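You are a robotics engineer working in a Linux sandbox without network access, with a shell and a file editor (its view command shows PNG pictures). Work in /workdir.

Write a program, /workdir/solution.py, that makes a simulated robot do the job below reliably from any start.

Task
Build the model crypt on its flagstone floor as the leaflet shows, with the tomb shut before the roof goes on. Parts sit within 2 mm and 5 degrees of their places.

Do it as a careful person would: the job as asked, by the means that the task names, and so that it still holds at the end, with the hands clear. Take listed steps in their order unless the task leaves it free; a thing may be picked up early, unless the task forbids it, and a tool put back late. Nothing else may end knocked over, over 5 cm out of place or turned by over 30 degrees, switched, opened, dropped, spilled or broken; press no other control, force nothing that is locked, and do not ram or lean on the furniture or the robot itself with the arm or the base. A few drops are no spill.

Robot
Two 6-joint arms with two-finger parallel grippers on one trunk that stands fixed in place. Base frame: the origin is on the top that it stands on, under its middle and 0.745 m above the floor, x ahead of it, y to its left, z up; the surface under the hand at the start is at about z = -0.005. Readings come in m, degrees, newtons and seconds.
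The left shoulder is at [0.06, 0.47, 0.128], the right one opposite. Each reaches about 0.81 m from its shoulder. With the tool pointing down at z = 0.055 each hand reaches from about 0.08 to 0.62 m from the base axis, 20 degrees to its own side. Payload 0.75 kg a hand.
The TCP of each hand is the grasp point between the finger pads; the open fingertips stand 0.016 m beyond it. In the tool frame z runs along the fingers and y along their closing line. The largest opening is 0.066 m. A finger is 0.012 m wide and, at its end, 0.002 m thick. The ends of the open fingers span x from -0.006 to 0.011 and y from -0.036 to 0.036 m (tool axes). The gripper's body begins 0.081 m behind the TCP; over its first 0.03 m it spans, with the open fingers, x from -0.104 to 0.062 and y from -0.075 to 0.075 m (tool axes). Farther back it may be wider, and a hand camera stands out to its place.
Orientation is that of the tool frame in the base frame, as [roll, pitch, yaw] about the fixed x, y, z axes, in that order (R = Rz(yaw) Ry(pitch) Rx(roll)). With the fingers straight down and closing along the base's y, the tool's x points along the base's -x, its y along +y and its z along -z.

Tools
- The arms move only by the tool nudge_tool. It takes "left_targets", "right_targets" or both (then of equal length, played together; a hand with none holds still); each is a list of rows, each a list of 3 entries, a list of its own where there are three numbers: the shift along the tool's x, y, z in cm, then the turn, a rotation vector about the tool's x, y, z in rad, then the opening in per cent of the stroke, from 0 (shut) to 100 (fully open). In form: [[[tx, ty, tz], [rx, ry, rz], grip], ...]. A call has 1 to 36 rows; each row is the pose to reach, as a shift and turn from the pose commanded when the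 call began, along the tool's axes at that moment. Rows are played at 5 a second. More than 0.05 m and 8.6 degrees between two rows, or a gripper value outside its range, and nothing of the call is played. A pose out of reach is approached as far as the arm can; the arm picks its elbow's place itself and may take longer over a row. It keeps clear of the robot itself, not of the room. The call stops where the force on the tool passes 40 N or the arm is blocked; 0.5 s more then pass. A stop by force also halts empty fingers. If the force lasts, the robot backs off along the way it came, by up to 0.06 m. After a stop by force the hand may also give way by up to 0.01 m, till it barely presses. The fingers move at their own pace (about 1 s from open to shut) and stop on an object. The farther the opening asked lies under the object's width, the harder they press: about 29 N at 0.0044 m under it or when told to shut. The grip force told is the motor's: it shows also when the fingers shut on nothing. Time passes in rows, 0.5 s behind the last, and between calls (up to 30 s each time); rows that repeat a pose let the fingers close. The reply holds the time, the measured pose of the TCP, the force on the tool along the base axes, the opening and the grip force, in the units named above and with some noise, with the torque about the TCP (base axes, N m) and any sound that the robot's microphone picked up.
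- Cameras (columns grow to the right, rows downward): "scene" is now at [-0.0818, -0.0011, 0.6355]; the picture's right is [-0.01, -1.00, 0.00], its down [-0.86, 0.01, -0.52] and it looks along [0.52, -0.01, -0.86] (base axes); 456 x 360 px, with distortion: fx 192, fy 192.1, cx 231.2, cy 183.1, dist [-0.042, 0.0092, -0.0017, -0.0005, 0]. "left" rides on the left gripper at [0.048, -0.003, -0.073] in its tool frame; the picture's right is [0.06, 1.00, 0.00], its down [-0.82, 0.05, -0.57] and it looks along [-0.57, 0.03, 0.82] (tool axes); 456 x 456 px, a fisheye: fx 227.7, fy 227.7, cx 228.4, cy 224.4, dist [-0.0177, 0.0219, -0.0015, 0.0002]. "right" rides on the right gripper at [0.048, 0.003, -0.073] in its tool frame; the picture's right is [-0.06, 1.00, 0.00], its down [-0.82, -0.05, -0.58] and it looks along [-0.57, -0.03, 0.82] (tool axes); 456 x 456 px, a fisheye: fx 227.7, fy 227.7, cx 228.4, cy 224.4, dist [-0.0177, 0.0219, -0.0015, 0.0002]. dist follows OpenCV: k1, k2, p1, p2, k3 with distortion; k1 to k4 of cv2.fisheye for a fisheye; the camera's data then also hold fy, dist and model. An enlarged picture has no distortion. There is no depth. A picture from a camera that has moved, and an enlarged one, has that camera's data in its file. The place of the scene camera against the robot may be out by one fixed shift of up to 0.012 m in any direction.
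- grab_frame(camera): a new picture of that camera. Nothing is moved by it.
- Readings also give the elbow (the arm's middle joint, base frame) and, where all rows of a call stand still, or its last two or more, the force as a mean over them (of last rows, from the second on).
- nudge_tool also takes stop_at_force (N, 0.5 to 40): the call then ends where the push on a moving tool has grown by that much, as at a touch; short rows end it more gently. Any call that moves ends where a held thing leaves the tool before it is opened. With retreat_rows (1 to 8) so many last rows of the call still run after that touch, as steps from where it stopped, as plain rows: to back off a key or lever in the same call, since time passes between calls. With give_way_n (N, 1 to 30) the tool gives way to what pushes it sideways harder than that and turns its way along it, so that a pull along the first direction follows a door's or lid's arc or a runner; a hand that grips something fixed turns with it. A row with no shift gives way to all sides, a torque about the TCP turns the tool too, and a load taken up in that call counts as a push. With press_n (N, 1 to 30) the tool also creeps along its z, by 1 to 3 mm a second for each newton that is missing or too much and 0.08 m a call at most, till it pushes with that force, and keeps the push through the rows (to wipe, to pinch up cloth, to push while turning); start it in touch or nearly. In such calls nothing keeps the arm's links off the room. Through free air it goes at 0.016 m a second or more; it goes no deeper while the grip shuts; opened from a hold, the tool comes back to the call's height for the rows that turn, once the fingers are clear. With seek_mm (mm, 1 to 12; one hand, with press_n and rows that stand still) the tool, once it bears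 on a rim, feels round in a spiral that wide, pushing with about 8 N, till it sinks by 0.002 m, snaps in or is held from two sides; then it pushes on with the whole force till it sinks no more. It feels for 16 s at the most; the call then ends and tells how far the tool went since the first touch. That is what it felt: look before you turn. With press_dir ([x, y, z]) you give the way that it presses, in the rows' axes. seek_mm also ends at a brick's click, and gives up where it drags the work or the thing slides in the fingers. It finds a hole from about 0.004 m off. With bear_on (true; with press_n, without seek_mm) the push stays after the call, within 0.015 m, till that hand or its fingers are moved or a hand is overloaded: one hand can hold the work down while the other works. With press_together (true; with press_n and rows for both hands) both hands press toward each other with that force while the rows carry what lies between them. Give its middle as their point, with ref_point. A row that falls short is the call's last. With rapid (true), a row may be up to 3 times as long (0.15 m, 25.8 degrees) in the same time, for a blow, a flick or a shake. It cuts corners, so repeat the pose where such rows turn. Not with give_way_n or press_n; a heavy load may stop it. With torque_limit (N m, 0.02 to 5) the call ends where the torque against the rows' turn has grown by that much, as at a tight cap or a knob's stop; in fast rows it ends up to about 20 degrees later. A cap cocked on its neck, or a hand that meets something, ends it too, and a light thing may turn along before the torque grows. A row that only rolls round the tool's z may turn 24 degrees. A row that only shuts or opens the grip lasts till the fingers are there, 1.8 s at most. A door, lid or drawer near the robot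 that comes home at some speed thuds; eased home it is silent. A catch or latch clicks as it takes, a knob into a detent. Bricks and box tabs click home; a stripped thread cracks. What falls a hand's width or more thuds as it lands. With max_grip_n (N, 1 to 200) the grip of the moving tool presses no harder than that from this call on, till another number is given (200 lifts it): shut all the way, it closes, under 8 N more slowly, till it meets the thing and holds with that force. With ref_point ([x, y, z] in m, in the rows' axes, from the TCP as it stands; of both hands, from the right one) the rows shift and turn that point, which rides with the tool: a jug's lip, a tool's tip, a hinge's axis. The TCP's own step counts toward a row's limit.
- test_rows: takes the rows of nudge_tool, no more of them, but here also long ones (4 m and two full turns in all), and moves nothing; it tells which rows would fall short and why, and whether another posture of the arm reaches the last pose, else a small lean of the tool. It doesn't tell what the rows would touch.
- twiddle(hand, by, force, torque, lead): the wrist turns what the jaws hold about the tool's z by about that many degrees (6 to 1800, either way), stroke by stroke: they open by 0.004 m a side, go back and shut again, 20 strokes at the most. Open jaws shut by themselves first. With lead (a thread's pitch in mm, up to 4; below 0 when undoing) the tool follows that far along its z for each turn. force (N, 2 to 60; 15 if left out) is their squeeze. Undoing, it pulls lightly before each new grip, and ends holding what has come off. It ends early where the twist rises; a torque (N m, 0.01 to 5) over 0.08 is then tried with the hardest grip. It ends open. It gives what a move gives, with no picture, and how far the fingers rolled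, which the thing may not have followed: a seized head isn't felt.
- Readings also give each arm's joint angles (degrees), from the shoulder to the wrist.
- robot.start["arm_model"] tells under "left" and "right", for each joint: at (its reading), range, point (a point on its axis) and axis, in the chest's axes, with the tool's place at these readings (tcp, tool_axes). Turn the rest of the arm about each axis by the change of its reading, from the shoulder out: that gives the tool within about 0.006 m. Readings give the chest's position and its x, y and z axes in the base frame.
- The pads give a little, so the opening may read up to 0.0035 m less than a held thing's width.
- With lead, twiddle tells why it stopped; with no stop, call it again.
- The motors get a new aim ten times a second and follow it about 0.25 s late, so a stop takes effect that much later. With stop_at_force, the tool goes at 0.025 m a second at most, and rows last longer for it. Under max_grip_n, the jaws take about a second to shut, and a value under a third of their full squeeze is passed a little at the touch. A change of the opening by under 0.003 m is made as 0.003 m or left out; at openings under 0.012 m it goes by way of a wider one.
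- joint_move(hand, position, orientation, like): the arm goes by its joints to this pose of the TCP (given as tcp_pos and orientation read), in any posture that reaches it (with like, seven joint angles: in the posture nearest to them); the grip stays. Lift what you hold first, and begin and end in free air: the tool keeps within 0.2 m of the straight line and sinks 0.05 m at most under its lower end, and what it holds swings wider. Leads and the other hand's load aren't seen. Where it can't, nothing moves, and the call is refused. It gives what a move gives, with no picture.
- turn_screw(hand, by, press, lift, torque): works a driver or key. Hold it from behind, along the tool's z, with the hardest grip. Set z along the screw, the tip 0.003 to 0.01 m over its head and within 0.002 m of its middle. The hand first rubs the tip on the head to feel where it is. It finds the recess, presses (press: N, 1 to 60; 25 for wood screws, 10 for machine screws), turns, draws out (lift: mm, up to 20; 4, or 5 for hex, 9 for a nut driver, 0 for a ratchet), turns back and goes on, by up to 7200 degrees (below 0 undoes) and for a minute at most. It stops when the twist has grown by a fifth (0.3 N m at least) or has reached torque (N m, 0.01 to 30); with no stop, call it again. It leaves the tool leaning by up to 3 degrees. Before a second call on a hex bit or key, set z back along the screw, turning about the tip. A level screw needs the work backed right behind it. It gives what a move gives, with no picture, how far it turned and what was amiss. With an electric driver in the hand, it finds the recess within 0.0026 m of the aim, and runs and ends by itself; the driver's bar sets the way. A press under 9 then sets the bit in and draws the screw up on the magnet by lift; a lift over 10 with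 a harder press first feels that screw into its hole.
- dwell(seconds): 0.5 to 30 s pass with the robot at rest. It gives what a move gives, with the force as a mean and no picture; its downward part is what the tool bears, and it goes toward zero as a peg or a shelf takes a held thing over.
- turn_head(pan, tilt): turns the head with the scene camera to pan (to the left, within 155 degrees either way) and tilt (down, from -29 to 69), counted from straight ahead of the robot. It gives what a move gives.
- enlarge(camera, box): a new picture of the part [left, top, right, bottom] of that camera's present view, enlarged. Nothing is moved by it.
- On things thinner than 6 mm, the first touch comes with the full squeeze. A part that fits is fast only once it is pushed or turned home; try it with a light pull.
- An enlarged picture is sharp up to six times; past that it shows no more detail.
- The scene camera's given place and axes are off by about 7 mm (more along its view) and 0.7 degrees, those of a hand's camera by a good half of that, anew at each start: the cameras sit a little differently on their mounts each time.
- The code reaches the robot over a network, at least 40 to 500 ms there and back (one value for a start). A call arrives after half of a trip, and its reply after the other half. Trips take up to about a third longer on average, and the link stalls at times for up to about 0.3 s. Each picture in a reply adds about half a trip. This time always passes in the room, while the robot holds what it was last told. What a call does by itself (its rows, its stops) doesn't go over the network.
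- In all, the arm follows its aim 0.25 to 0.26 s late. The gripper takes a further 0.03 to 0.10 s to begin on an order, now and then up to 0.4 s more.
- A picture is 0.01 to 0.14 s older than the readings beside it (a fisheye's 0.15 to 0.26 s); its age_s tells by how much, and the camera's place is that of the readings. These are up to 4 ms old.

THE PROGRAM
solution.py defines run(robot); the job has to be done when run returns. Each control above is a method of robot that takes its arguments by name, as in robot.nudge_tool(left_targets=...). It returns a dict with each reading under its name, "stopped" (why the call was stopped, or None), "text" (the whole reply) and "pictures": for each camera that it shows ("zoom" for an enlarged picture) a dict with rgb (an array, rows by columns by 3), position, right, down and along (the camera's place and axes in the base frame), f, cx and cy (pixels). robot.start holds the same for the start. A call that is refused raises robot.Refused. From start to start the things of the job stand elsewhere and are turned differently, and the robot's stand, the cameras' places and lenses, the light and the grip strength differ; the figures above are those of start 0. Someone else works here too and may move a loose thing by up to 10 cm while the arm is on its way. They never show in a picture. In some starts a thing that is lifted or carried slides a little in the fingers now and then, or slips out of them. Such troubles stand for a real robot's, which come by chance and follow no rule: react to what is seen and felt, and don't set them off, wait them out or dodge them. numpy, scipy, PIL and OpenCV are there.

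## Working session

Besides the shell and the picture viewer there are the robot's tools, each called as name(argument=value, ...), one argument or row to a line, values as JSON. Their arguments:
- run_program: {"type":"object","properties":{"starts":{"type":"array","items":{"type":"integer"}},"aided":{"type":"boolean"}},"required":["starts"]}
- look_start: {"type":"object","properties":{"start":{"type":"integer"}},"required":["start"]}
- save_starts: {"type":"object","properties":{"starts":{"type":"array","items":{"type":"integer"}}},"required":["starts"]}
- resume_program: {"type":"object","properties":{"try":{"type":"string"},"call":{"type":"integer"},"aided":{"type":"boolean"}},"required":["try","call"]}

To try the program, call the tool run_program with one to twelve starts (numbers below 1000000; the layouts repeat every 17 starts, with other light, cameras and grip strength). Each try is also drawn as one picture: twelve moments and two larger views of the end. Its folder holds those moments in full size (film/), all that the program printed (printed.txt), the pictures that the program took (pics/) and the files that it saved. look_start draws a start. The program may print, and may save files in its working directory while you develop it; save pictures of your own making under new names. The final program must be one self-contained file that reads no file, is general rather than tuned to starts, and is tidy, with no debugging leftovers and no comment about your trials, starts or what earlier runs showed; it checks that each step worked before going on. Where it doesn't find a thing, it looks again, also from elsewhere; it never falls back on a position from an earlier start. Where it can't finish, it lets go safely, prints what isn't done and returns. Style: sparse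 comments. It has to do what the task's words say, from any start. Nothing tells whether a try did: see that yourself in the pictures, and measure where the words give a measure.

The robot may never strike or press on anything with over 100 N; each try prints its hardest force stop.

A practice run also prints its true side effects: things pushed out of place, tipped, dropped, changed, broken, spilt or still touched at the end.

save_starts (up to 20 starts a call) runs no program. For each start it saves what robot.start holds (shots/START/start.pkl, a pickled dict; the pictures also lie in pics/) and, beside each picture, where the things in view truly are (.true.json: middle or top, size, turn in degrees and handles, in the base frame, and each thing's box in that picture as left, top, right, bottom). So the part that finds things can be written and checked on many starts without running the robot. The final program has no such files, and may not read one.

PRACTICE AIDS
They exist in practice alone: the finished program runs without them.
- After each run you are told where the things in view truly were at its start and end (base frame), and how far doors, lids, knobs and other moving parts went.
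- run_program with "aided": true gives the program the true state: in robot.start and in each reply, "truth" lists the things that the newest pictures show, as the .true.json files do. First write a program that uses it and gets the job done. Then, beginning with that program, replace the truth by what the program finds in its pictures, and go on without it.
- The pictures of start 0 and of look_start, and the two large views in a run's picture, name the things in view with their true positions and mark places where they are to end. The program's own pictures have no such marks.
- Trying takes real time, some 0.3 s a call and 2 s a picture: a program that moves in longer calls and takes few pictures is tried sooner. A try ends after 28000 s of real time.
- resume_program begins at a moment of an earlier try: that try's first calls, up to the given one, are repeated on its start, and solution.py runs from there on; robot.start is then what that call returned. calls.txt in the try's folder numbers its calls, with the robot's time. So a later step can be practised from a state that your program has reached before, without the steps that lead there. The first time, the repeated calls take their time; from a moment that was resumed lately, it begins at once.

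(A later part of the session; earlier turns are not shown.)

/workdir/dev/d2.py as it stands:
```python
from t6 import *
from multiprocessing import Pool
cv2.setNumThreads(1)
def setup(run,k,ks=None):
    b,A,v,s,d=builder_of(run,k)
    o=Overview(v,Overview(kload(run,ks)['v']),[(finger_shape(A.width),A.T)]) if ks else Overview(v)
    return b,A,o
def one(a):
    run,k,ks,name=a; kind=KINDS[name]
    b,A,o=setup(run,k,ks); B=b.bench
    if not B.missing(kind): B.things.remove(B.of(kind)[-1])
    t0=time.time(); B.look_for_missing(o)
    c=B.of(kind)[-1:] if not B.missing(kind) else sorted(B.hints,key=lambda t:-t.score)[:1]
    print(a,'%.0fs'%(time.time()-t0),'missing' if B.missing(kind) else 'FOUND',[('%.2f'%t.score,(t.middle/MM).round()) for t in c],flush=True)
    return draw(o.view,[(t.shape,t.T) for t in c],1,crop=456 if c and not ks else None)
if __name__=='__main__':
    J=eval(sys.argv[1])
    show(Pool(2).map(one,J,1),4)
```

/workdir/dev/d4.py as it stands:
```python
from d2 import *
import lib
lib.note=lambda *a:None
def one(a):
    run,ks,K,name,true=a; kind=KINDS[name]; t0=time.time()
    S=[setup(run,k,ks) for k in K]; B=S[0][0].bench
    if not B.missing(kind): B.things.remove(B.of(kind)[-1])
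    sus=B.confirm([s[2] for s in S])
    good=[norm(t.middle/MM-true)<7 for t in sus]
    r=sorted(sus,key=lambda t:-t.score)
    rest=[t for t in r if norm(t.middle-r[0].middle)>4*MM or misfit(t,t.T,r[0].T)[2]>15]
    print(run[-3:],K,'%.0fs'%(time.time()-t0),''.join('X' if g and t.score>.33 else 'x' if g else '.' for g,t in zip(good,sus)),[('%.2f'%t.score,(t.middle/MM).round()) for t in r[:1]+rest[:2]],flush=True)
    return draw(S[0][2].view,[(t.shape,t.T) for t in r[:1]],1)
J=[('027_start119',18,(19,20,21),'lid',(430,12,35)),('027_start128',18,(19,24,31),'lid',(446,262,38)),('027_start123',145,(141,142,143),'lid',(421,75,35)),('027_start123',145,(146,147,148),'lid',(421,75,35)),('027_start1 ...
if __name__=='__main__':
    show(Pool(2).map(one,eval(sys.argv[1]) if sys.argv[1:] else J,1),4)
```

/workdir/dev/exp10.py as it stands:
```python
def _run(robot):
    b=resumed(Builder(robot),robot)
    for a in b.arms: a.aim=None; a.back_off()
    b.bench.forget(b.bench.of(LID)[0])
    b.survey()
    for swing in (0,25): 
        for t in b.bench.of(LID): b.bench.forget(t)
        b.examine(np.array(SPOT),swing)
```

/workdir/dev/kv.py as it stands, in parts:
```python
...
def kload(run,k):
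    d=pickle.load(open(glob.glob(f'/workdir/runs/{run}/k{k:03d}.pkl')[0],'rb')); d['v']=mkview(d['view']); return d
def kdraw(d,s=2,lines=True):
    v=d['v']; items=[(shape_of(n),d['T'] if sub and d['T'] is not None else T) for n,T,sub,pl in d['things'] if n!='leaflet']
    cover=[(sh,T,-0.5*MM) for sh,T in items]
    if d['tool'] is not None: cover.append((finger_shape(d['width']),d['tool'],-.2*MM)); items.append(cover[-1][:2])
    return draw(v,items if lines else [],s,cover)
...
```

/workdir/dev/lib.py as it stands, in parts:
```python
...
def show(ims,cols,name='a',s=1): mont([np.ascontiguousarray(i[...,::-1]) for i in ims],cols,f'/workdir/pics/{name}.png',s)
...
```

resume_program(
  try="027_start123",
  call=490,
)

```text
start 123: the program ran to its end; ended at 877 s after 49 calls; force stops 0; side effects: none; picture: runs/031_start123/film.png
truly, at the start (base frame, m): crypt floor middle [0.407, 0.009, 0.007], turned -99.0 degrees; crypt pillar middle [0.179, 0.167, 0.025], turned -97.0 degrees; crypt pillar middle [0.144, 0.237, 0.0], turned -112.0 degrees; crypt pillar middle [0.225, -0.026, 0.034], turned -155.0 degrees; crypt pillar middle [0.152, 0.104, 0.0], turned 64.0 degrees; crypt pillar middle [0.246, 0.001, 0.009], turned 62.0 degrees; crypt pillar middle [0.214, 0.091, 0.009], turned -14.0 degrees; plain wall middle [0.47, 0.22, 0.032], turned -86.0 degrees; window wall middle [0.368, -0.217, 0.032], turned -86.0 degrees; window wall middle [0.42, 0.217, 0.032], turned -86.0 degrees; plain wall middle [0.318, -0.22, 0.032], turned -86.0 degrees; barred wall middle [0.37, 0.214, 0.032], turned -86.0 degrees; door wall middle [0.268, -0.224, 0.032], turned -86.0 degrees; stone tomb middle [0.322, 0.371, 0.009], turned -3.0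 degrees; tomb lid middle [0.417, 0.325, 0.009], turned -19.0 degrees; stone well middle [0.046, 0.26, 0.001], turned -21.0 degrees
truly, at the end (base frame, m): crypt floor middle [0.407, 0.009, 0.007], turned -99.0 degrees; crypt pillar middle [0.463, 0.081, 0.042], turned -9.0 degrees; crypt pillar middle [0.451, 0.002, 0.042], turned 81.0 degrees; crypt pillar middle [0.36, -0.065, 0.042], turned -99.0 degrees; crypt pillar middle [0.439, -0.077, 0.042], turned 169.0 degrees; crypt pillar middle [0.372, 0.014, 0.042], turned -8.0 degrees; crypt pillar middle [0.384, 0.094, 0.042], turned 81.0 degrees; plain wall middle [0.457, 0.041, 0.042], turned 81.0 degrees; window wall middle [0.445, -0.037, 0.042], turned 81.0 degrees; window wall middle [0.424, 0.088, 0.042], turned -9.0 degrees; plain wall middle [0.399, -0.071, 0.042], turned 172.0 degrees; barred wall middle [0.378, 0.054, 0.042], turned -99.0 degrees; door wall middle [0.366, -0.025, 0.042], turned 81.0 degrees; stone tomb middle [0.418, 0.047, 0.021], turned 81.0 degrees; tomb lid middle [0.421, 0.072, 0.03], turned -99.0 degrees; stone well middle [0.406, -0.032, 0.022], turned 156.0 degrees
793 recheck floor 0.54 [0.7 -0.1 0.1 0.2 -0.2 0.0]
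793 survey k1 {'lid': 1} []
819 glance [412.0 50.0 34.0] k2
824 glance [412.0 50.0 34.0] k3
830 glance [412.0 50.0 34.0] k4
830 confirm lid 0.12 [429.2 73.7 48.6]
865 glance [412.0 50.0 34.0] k5
871 glance [412.0 50.0 34.0] k6
876 glance [412.0 50.0 34.0] k7
876 confirm lid 0.41 [421.0 73.9 34.4]
```

```bash
cd /workdir; (cat src/*.py; echo "SPOT=(.412,-.01,.034)"; cat dev/exp10.py) > solution.py; cp runs/027_start119/cp00190.4.pkl dev/resume.pkl
```

```text
(no output)
```

resume_program(
  try="027_start119",
  call=122,
)

```text
start 119: the program ran to its end; ended at 291 s after 40 calls; force stops 0; side effects: none; picture: runs/032_start119/film.png
truly, at the start (base frame, m): crypt floor middle [0.428, 0.026, 0.015], turned 89.0 degrees; crypt pillar middle [0.286, 0.022, 0.043], turned 66.0 degrees; crypt pillar middle [0.143, 0.215, 0.008], turned -32.0 degrees; crypt pillar middle [0.24, -0.036, 0.043], turned -88.0 degrees; crypt pillar middle [0.282, 0.321, 0.05], turned -88.0 degrees; crypt pillar middle [0.24, 0.136, 0.017], turned 36.0 degrees; crypt pillar middle [0.184, 0.104, 0.034], turned 97.0 degrees; plain wall middle [0.467, 0.255, 0.04], turned -88.0 degrees; window wall middle [0.351, -0.179, 0.04], turned -88.0 degrees; window wall middle [0.418, 0.254, 0.04], turned -88.0 degrees; plain wall middle [0.301, -0.18, 0.04], turned -88.0 degrees; barred wall middle [0.368, 0.252, 0.04], turned -88.0 degrees; door wall middle [0.251, -0.182, 0.04], turned -88.0 degrees; stone tomb middle [0.323, 0.386, 0.017], turned -88.0 degrees; tomb lid middle [0.47, 0.43, 0.017], turned -170.0 degrees; stone well middle [0.099, 0.324, 0.009], turned 124.0 degrees
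truly, at the end (base frame, m): crypt floor middle [0.428, 0.026, 0.015], turned 89.0 degrees; crypt pillar middle [0.286, 0.022, 0.043], turned 66.0 degrees; crypt pillar middle [0.143, 0.215, 0.008], turned -32.0 degrees; crypt pillar middle [0.24, -0.036, 0.043], turned -88.0 degrees; crypt pillar middle [0.282, 0.321, 0.05], turned -88.0 degrees; crypt pillar middle [0.24, 0.136, 0.017], turned 36.0 degrees; crypt pillar middle [0.184, 0.104, 0.034], turned 97.0 degrees; plain wall middle [0.467, 0.255, 0.04], turned -88.0 degrees; window wall middle [0.351, -0.179, 0.04], turned -88.0 degrees; window wall middle [0.418, 0.254, 0.04], turned -88.0 degrees; plain wall middle [0.301, -0.18, 0.04], turned -88.0 degrees; barred wall middle [0.368, 0.252, 0.04], turned -88.0 degrees; door wall middle [0.251, -0.182, 0.04], turned -88.0 degrees; stone tomb middle [0.422, -0.015, 0.029], turned 89.0 degrees; tomb lid middle [0.435, 0.012, 0.035], turned -97.0 degrees; stone well middle [0.424, 0.065, 0.03], turned -66.0 degrees
224 recheck floor 0.65 [-0.1 -0.1 -0.3 -0.0 -0.0 0.0]
224 survey k1 {'lid': 1} []
236 glance [412.0 -10.0 34.0] k2
242 glance [412.0 -10.0 34.0] k3
247 glance [412.0 -10.0 34.0] k4
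247 confirm lid 0.56 [424.6 7.9 31.3]
280 glance [412.0 -10.0 34.0] k5
286 glance [412.0 -10.0 34.0] k6
291 glance [412.0 -10.0 34.0] k7
291 confirm lid 0.56 [424.8 8.3 30.1]
```

```bash
cd /workdir; (cat src/*.py; echo "SPOT=(.44,.26,.034)"; cat dev/exp10.py) > solution.py; cp runs/027_start128/cp00212.9.pkl dev/resume.pkl
```

```text
(no output)
```

resume_program(
  try="027_start128",
  call=118,
)

```text
start 128: the program ran to its end; ended at 322 s after 40 calls; force stops 0; side effects: none; picture: runs/033_start128/film.png
truly, at the start (base frame, m): crypt floor middle [0.32, 0.026, 0.012], turned -93.0 degrees; crypt pillar middle [0.148, 0.128, 0.005], turned -122.0 degrees; crypt pillar middle [0.2, 0.278, 0.039], turned -95.0 degrees; crypt pillar middle [0.204, -0.061, 0.039], turned -156.0 degrees; crypt pillar middle [0.287, 0.173, 0.039], turned 179.0 degrees; crypt pillar middle [0.291, 0.263, 0.046], turned -93.0 degrees; crypt pillar middle [0.173, 0.165, 0.03], turned 106.0 degrees; plain wall middle [0.472, 0.233, 0.037], turned -93.0 degrees; window wall middle [0.318, -0.189, 0.037], turned -93.0 degrees; window wall middle [0.422, 0.236, 0.037], turned -93.0 degrees; plain wall middle [0.268, -0.186, 0.037], turned -93.0 degrees; barred wall middle [0.373, 0.239, 0.037], turned -93.0 degrees; door wall middle [0.219, -0.183, 0.037], turned -93.0 degrees; stone tomb middle [0.325, 0.414, 0.014], turned -77.0 degrees; tomb lid middle [0.438, 0.34, 0.013], turned 111.0 degrees; stone well middle [0.245, 0.424, 0.015], turned 108.0 degrees
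truly, at the end (base frame, m): crypt floor middle [0.32, 0.026, 0.012], turned -93.0 degrees; crypt pillar middle [0.148, 0.128, 0.005], turned -122.0 degrees; crypt pillar middle [0.2, 0.278, 0.039], turned -95.0 degrees; crypt pillar middle [0.204, -0.061, 0.039], turned -156.0 degrees; crypt pillar middle [0.287, 0.173, 0.039], turned 179.0 degrees; crypt pillar middle [0.291, 0.263, 0.046], turned -93.0 degrees; crypt pillar middle [0.173, 0.165, 0.03], turned 106.0 degrees; plain wall middle [0.477, 0.233, 0.037], turned -93.0 degrees; window wall middle [0.318, -0.189, 0.037], turned -93.0 degrees; window wall middle [0.421, 0.236, 0.037], turned -93.0 degrees; plain wall middle [0.268, -0.186, 0.037], turned -93.0 degrees; barred wall middle [0.373, 0.239, 0.037], turned -93.0 degrees; door wall middle [0.219, -0.183, 0.037], turned -93.0 degrees; stone tomb middle [0.328, 0.065, 0.026], turned -93.0 degrees; tomb lid middle [0.451, 0.255, 0.034], turned 87.0 degrees; stone well middle [0.323, -0.014, 0.027], turned 88.0 degrees
246 recheck floor 0.72 [-0.4 -0.7 0.3 -0.1 -0.2 0.1]
246 survey k1 {} [('lid', 0.38)]
267 glance [440.0 260.0 34.0] k2
272 glance [440.0 260.0 34.0] k3
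278 glance [440.0 260.0 34.0] k4
278 confirm lid 0.27 [473.4 245.0 39.0]
310 glance [440.0 260.0 34.0] k5
316 glance [440.0 260.0 34.0] k6
322 glance [440.0 260.0 34.0] k7
322 confirm lid 0.26 [440.5 267.6 32.7]
```

```bash
cd /workdir; cat src/*.py > solution.py; cd dev; rm -f ../pics/a.png; python3 - <<'E'
from kv import *
show([kdraw(kload(r,k),.7,False) for r in ('031*','032*','033*') for k in range(2,8)],6)
E
```

```text
(no output)
```

View /workdir/pics/a.png

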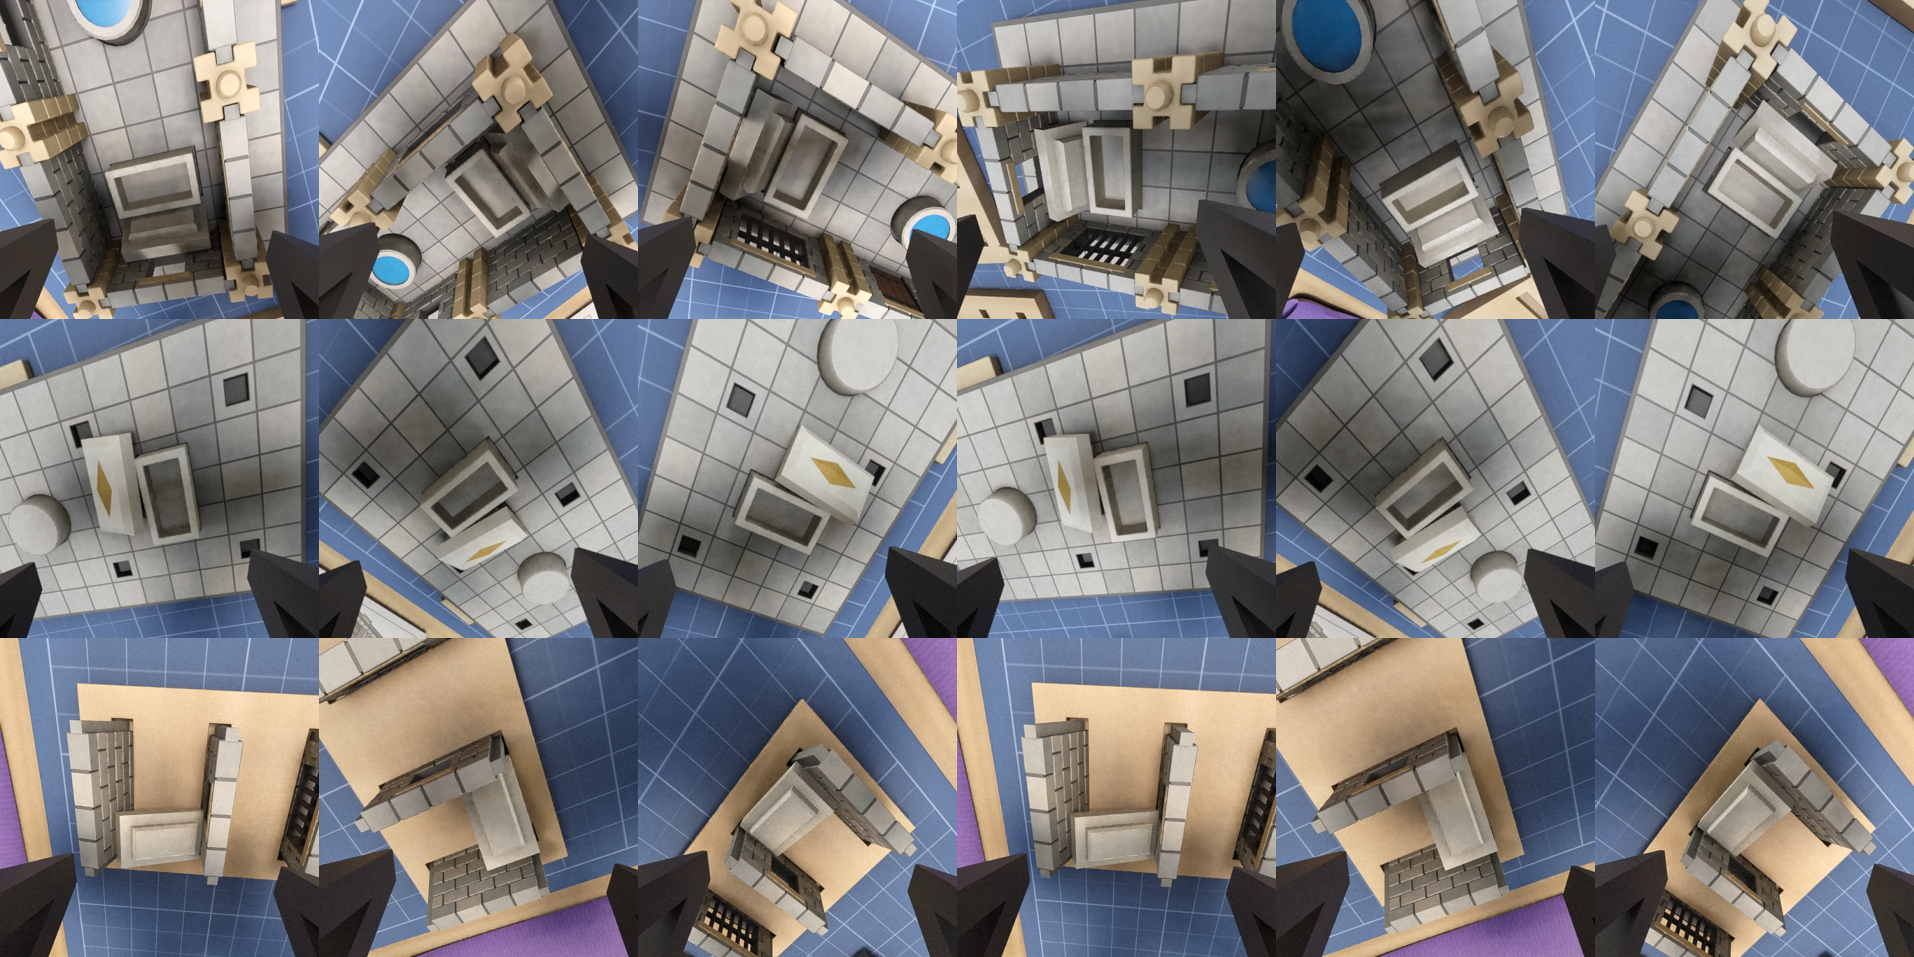

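```bash
cd /workdir && wc -l src/*.py && cat src/a_geom.py src/b_view.py src/c_shape.py
```

```text
   135 src/a_geom.py
    66 src/b_view.py
   162 src/c_shape.py
   156 src/d_parts.py
   116 src/d_parts2.py
   183 src/e_fit.py
   398 src/f_survey.py
   254 src/g_arm.py
   232 src/h_plan.py
   540 src/i_build.py
    40 src/z_dev.py
  2282 total
import contextlib
import functools
import itertools
import math

import cv2
import numpy as np
from numpy.linalg import inv
from scipy.optimize import linear_sum_assignment
from scipy.spatial import cKDTree
from scipy.spatial.transform import Rotation

MM = 1e-3
DEG = math.pi / 180
EX, EY, EZ = np.eye(3)


# ---------------------------------------------------------------- geometry

def rot(v):
    return cv2.Rodrigues(np.asarray(v, float))[0]


def rotvec(R):
    w = np.array([R[2, 1] - R[1, 2], R[0, 2] - R[2, 0], R[1, 0] - R[0, 1]]) / 2
    s, c = math.sqrt(w @ w), (R[0, 0] + R[1, 1] + R[2, 2] - 1) / 2
    if c < -0.99:
        return Rotation.from_matrix(R).as_rotvec()
    return w * (math.atan2(s, c) / s) if s > 1e-12 else w


def rx(a):
    c, s = math.cos(a), math.sin(a)
    return np.array([[1, 0, 0], [0, c, -s], [0, s, c]])


def ry(a):
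    c, s = math.cos(a), math.sin(a)
    return np.array([[c, 0, s], [0, 1, 0], [-s, 0, c]])


def rz(a):
    c, s = math.cos(a), math.sin(a)
    return np.array([[c, -s, 0], [s, c, 0], [0, 0, 1]])


def pose(p=(0, 0, 0), R=None):
    T = np.eye(4)
    T[:3, 3] = p
    if R is not None:
        T[:3, :3] = R
    return T


def apply(T, pts):
    return np.asarray(pts) @ T[:3, :3].T + T[:3, 3]


def norm(v):
    return np.sqrt(np.einsum("...i,...i", v, v))


def unit(v):
    return np.asarray(v) / np.maximum(norm(v), 1e-12)[..., None]


def shifted(T, d):
    return T + pose(d) - np.eye(4)


def moved(T, d):
    """T shifted by d[:3] and turned about its own origin by d[3:], both in outer axes."""
    return pose(T[:3, 3] + d[:3], rot(d[3:]) @ T[:3, :3])


def delta(A, B):
    """The d for which moved(A, d) is B."""
    return np.r_[B[:3, 3] - A[:3, 3], rotvec(B[:3, :3] @ A[:3, :3].T)]


def blend(A, B, t):
    return moved(A, t * delta(A, B))


def wrap(a):
    return (a + math.pi) % (2 * math.pi) - math.pi


def yaw_of(T):
    return math.atan2(T[1, 0], T[0, 0])


# ---------------------------------------------------------------- kinematics

SHOULDER = {"left": np.array([0.06, 0.47, 0.128]), "right": np.array([0.06, -0.47, 0.128])}
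UPPER, FORE, HAND = math.hypot(0.05955, 0.3), 0.3, 0.1997
CRANK = math.atan2(0.05955, 0.3)
LIMITS = np.array([[-150, -95, 20, -170, 12, -172], [150, 68, 172, 170, 124, 172]]) * DEG


def chain(side, q):
    """Elbow, wrist and tool pose at the six joint angles q."""
    R = rz(q[0])
    elbow = SHOULDER[side] + UPPER * (R @ ry(q[1] + CRANK))[:, 2]
    R = R @ ry(q[1] + q[2])
    wrist = elbow + FORE * R[:, 2]
    R = R @ rz(q[3]) @ ry(q[4]) @ rz(q[5])
    return elbow, wrist, pose(wrist + HAND * R[:, 2], R)


def fk(side, q):
    return chain(side, q)[2]


def ik(side, T):
    """The joint angles for one tool pose or many. Out of reach, the arm stretches toward the pose."""
    w = T[..., :3, 3] - HAND * T[..., :3, 2] - SHOULDER[side]
    x, y, z = np.moveaxis(w, -1, 0)
    c = np.clip((norm(w) ** 2 - UPPER ** 2 - FORE ** 2) / (2 * UPPER * FORE), -1, math.cos(11 * DEG))
    bend, waist = np.arccos(c), np.arctan2(y, x)
    slope = bend + np.arctan2(np.hypot(x, y), z) - np.arctan2(FORE * np.sin(bend), UPPER + FORE * c)
    across = np.stack([-np.sin(waist), np.cos(waist), 0 * waist], -1)
    fore = np.stack([np.sin(slope) * np.cos(waist), np.sin(slope) * np.sin(waist), np.cos(slope)], -1)
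    M = np.stack([np.cross(across, fore), across, fore], -2) @ T[..., :3, :3]
    return np.stack([waist, slope - bend - CRANK, bend + CRANK, np.arctan2(M[..., 1, 2], M[..., 0, 2]),
                     np.arccos(np.clip(M[..., 2, 2], -1, 1)), np.arctan2(M[..., 2, 1], -M[..., 2, 0])], -1)


def jacobian(side, q):
    elbow, wrist, T = chain(side, q)
    across = rz(q[0])[:, 1]
    fore = rz(q[0]) @ ry(q[1] + q[2])
    axes = np.array([EZ, across, across, fore[:, 2], (fore @ rz(q[3]))[:, 1], T[:3, 2]])
    points = np.array([SHOULDER[side], SHOULDER[side], elbow, wrist, wrist, wrist])
    return np.c_[np.cross(axes, T[:3, 3] - points), axes].T


# ---------------------------------------------------------------- pictures

class View:
    """An undistorted picture and the pose T of its camera."""

    def __init__(self, picture):
        self.rgb = np.ascontiguousarray(picture["rgb"])
        self.f, self.c = picture["f"], np.array([picture["cx"], picture["cy"]])
        u, _, vt = np.linalg.svd(np.c_[picture["right"], picture["down"], picture["along"]])
        self.T = pose(picture["position"], u @ vt)
        self.size = np.array(self.rgb.shape[1::-1])
        self.soft = cv2.GaussianBlur(self.rgb.astype(np.float32), (0, 0), 0.6)
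        self.grain = 1 + 0.7 * float(np.percentile(norm(self.soft[2::5, ::5] - self.soft[:-2:5, ::5]), 30))

    def lines(self):
        """The pixels that lie on edges, and how distinct these are."""
        power = np.hypot(*[norm(cv2.Scharr(self.soft, -1, i, 1 - i, scale=1 / 32)) for i in (0, 1)])
        power /= self.grain + self.soft.mean(2) / 80
        v, u = np.nonzero(cv2.Canny(self.soft.astype(np.uint8), 20, 30) * (power > 1.5))
        return np.c_[u, v], 1 / (1 + (4 / power[v, u]) ** 2)

    def project(self, pts):
        p = (pts - self.T[:3, 3]) @ self.T[:3, :3]
        return self.c + self.f * p[..., :2] / np.maximum(p[..., 2:], 1e-3)

    def rays(self, uv):
        d = (np.asarray(uv, float) - self.c) / self.f
        return np.concatenate([d, np.ones_like(d[..., :1])], -1) @ self.T[:3, :3].T

    def on_level(self, uv, z):
        d = self.rays(uv)
        return self.T[:3, 3] + d * (z - self.T[2, 3]) / d[..., 2:]

    def holds(self, uv, margin=2):
        return np.all((uv > margin) & (uv < self.size - 1 - margin), -1)


def sample(image, uv):
    flat = np.ascontiguousarray(uv, np.float32).reshape(-1, 2)
    n = len(flat)
    grid = np.pad(flat, ((0, -n % 512 if n else 512), (0, 0))).reshape(-1, 512, 2)
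    out = cv2.remap(image, grid, None, cv2.INTER_LINEAR, borderMode=cv2.BORDER_REPLICATE)
    return out.reshape(-1, *image.shape[2:])[:n].reshape(uv.shape[:-1] + image.shape[2:])


def stitch(tiles):
    """One picture from enlargements that were taken from the same camera pose."""
    f = float(np.median([t["f"] for t in tiles]))
    spans = np.array([[(np.array(p) - (t["cx"], t["cy"])) * f / t["f"] for p in ((0, 0), t["rgb"].shape[1::-1])]
                      for t in tiles])
    low = np.floor(spans[:, 0].min(0))
    size = tuple(int(n) for n in spans[:, 1].max(0) - low)
    total = np.zeros(size[::-1] + (4,), np.float32)
    for t, span in zip(tiles, spans):
        ramps = [np.clip(np.minimum(np.arange(n), np.arange(n)[::-1]) - 1, 0, 8) for n in t["rgb"].shape[:2]]
        weight = np.outer(*ramps)[..., None].astype(np.float32)
        M = np.c_[np.eye(2) * f / t["f"], span[0] - low]
        total += cv2.warpAffine(np.concatenate([t["rgb"] * weight, weight], 2), M, size)
    for reach, weight in ((5, 1e-2), (15, 1e-4), (61, 1e-6)):
        total += weight * cv2.GaussianBlur(total, (reach, reach), 0)
    total += 1e-8 * total.mean((0, 1))
    rgb = (total[..., :3] / total[..., 3:]).round().astype(np.uint8)
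    return dict(tiles[0], rgb=rgb, f=f, cx=-low[0], cy=-low[1])


# ---------------------------------------------------------------- shapes

FINE, CREASE, OUTLINE = -1, 0, 1
COLOURS = ("stone", "sand", "dark", "flame", "water", "gold", "mat", "any", "shaded stone", "shaded sand")


def shaded(colour, normal):
    """Stone and sand look darker and warmer on faces that don't look up."""
    return (colour + 8 * np.isin(colour, (0, 1)) * (normal[:, 2] < 0.6)).astype(int)


class Shape:
    """Convex solids and visible edges, given in mm and kept in m."""

    def __init__(self):
        self.planes, self.corners, self.edges, self.spots, self.cache = [], [], [], np.zeros((0, 7)), {}

    def edge(self, a, b, n1=EZ, n2=None, dark=(0, 0, 0), style=CREASE):
        """dark points to the darker side if that is known."""
        self.edges.append(np.r_[np.multiply(a, MM), np.multiply(b, MM), n1, n1 if n2 is None else n2, dark, style])

    def patch(self, ring, normal=EZ, inside=0, colour=None, style=CREASE):
        """A flat outline whose inside is darker (1), lighter (-1) or either (0)."""
        ring = np.array(ring, float)
        for a, b in zip(ring, np.roll(ring, -1, 0)):
            side = unit(np.cross(normal, b - a))
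            self.edge(a, b, normal, dark=side * inside * np.sign(side @ (ring.mean(0) - a)), style=style)
        if colour:
            self.paint(ring, normal, colour)

    def paint(self, ring, normal, colour):
        """Spreads spots of a colour over a face, in place of those that were there."""
        sides = np.roll(ring, -1, 0) - ring
        inward = unit(np.cross(normal, sides))
        inward *= np.sign(np.sum(inward * (ring.mean(0) - ring), 1))[:, None]

        def depth(pts):
            return (pts @ inward.T - np.sum(inward * ring, 1)).min(1) - 3 * np.abs((pts - ring[0]) @ normal)

        reach = norm(ring - ring.mean(0)).max()
        steps = np.arange(-12, 13) * max(2.5, reach / 12)
        u = unit(sides[np.argmax(norm(sides))])
        pts = (ring.mean(0) + steps[:, None, None] * u + steps[:, None] * np.cross(normal, u)).reshape(-1, 3)
        pts = pts[depth(pts) > 0.9]
        fresh = np.c_[pts * MM, np.tile(np.r_[normal, COLOURS.index(colour)], (len(pts), 1))]
        self.spots = np.r_[self.spots[depth(self.spots[:, :3] / MM) < -1.5], fresh]

    def loft(self, *rings, colour=None, smooth=False, lines=True, skip=()):
        """The convex solid through rings of equally many corners; skip lists rings that show no edge."""
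        rings = np.array(rings, float)
        middle, n = rings.mean((0, 1)), rings.shape[1]

        def face(pts):
            normal = unit(np.cross(pts - pts[0], np.roll(pts, -1, 0) - pts[0]).sum(0))
            normal *= np.sign(normal @ (pts.mean(0) - middle))
            planes.append(np.r_[normal, (rings @ normal).max() * MM])
            if colour:
                self.paint(pts, normal, colour)
            return normal

        planes = []
        bands = [[face(rings[0])] * n]
        for a, b in zip(rings, rings[1:]):
            bands.append([face(np.array([a[i - 1], a[i], b[i], b[i - 1]])) for i in range(n)])
        bands.append([face(rings[-1])] * n)
        for k, i in itertools.product(range(len(rings) * lines), range(n)):
            if k not in skip:
                soft = bands[k][i] @ bands[k + 1][i] > 0.85
                self.edge(rings[k, i - 1], rings[k, i], bands[k][i], bands[k + 1][i], style=OUTLINE * soft)
            if k:
                self.edge(rings[k - 1, i], rings[k, i], bands[k][i], bands[k][(i + 1) % n], style=OUTLINE * smooth)
        self.planes.append(np.array(planes))
        self.corners.append(rings.reshape(-1, 3) * MM)
        return self

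    def box(self, x, y, z, **how):
        return self.loft(*[[(x[0], y[0], h), (x[1], y[0], h), (x[1], y[1], h), (x[0], y[1], h)] for h in z], **how)

    def add(self, shape, T):
        e, R = np.array(shape.edges), T[:3, :3].T
        self.edges += list(np.c_[apply(T, e[:, :3]), apply(T, e[:, 3:6]), e[:, 6:15] @ np.kron(np.eye(3), R), e[:, 15]])
        self.planes += [np.c_[p[:, :3] @ R, p[:, 3] + p[:, :3] @ R @ T[:3, 3]] for p in shape.planes]
        self.corners += [apply(T, corners) for corners in shape.corners]
        return self

    def done(self):
        self.vertices = np.concatenate(self.corners)
        self.low, self.high = self.vertices.min(0), self.vertices.max(0)
        self.middle, self.radius = (self.low + self.high) / 2, norm(self.high - self.low) / 2
        return self

    def marks(self, spacing):
        """Points along the edges: place, tangent, both face normals, dark side, style."""
        level = round(2 * math.log2(max(spacing, 0.4 * MM) / MM))
        if level not in self.cache:
            e = np.array(self.edges)
            count = np.maximum(np.round(norm(e[:, 3:6] - e[:, :3]) / (MM * 2 ** (level / 2))), 1).astype(int)
            t = np.concatenate([(np.arange(n) + 0.5) / n for n in count])[:, None]
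            e = np.repeat(e, count, 0)
            self.cache[level] = np.c_[e[:, :3] * (1 - t) + e[:, 3:6] * t, unit(e[:, 3:6] - e[:, :3]), e[:, 6:]]
        return self.cache[level]

    def hides(self, eye, pts, grow=-0.08 * MM):
        """Which of the points lie behind this shape as seen from eye (all in its own frame)."""
        d = pts - eye
        t = np.clip(d @ (self.middle - eye) / np.sum(d * d, 1), 0, 1)
        near = np.flatnonzero(norm(eye + d * t[:, None] - self.middle) < self.radius + abs(grow))
        hidden = np.zeros(len(pts), bool)
        for planes in self.planes if len(near) else ():
            room = (planes[:, 3] + grow - planes[:, :3] @ eye)[:, None]
            rate = planes[:, :3] @ d[near].T + 1e-15
            t = room / rate
            hidden[near] |= np.where(rate < 0, t, 0).max(0) < np.where(rate > 0, t, 1).min(0)
        return hidden

    def distance(self, pts):
        """A lower bound of each point's distance from the shape; negative inside."""
        return np.min([(p[:, :3] @ pts.T - p[:, 3:]).max(0) for p in self.planes], 0)

    def seen(self, eye, spacing):
        m = self.marks(spacing)
        sight = unit(eye - m[:, :3])
        a, b = np.sum(sight * m[:, 6:9], 1), np.sum(sight * m[:, 9:12], 1)
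        m = m[np.where(m[:, 15] == OUTLINE, a * b < 0, np.maximum(a, b) > 0.1)]
        return m[~self.hides(eye, m[:, :3])]

    def spots_seen(self, eye):
        s = self.spots[np.sum(unit(eye - self.spots[:, :3]) * self.spots[:, 3:6], 1) > 0.25]
        return s[~self.hides(eye, s[:, :3])]

    def sketch(self, sight, R):
        """64 marks and 32 spots that show when the shape is turned by R: offset, tangent, colour or -1."""
        key = tuple(np.round(5 * unit(sight @ R)))
        if key not in self.cache:
            eye = sight @ R + self.middle
            marks, spots = self.seen(eye, self.radius / 14), self.spots_seen(eye)
            marks, spots = thinned(marks[marks[:, 15] != FINE], 64), thinned(spots[np.argsort(spots[:, 6])], 32)
            rows = np.zeros((96, 7)) - np.eye(7)[6]
            rows[:len(marks), :6] = np.c_[marks[:, :3] - self.middle, marks[:, 3:6]]
            rows[64:64 + len(spots)] = np.c_[spots[:, :3] - self.middle, spots[:, 3:]]
            self.cache[key] = rows
        rows = self.cache[key]
        ways = rows[:, 3:6] @ R.T
        return np.c_[rows[:, :3] @ R.T, ways * (rows[:, 6:] < 0), shaded(rows[:, 6], ways)]


def thinned(rows, count):
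    return rows[np.linspace(0, len(rows) - 1, min(count, len(rows))).astype(int)]


def oblong(w, d, z, at=(0, 0)):
    return [(at[0] + x * w / 2, at[1] + y * d / 2, z) for x, y in ((-1, -1), (1, -1), (1, 1), (-1, 1))]


def circle(r, z, at=(0, 0), n=24):
    return [(at[0] + r * math.cos(a), at[1] + r * math.sin(a), z) for a in np.arange(n) * 2 * math.pi / n]


def upright(x, z, y):
    return [(x[0], y, z[0]), (x[1], y, z[0]), (x[1], y, z[1]), (x[0], y, z[1])]
```

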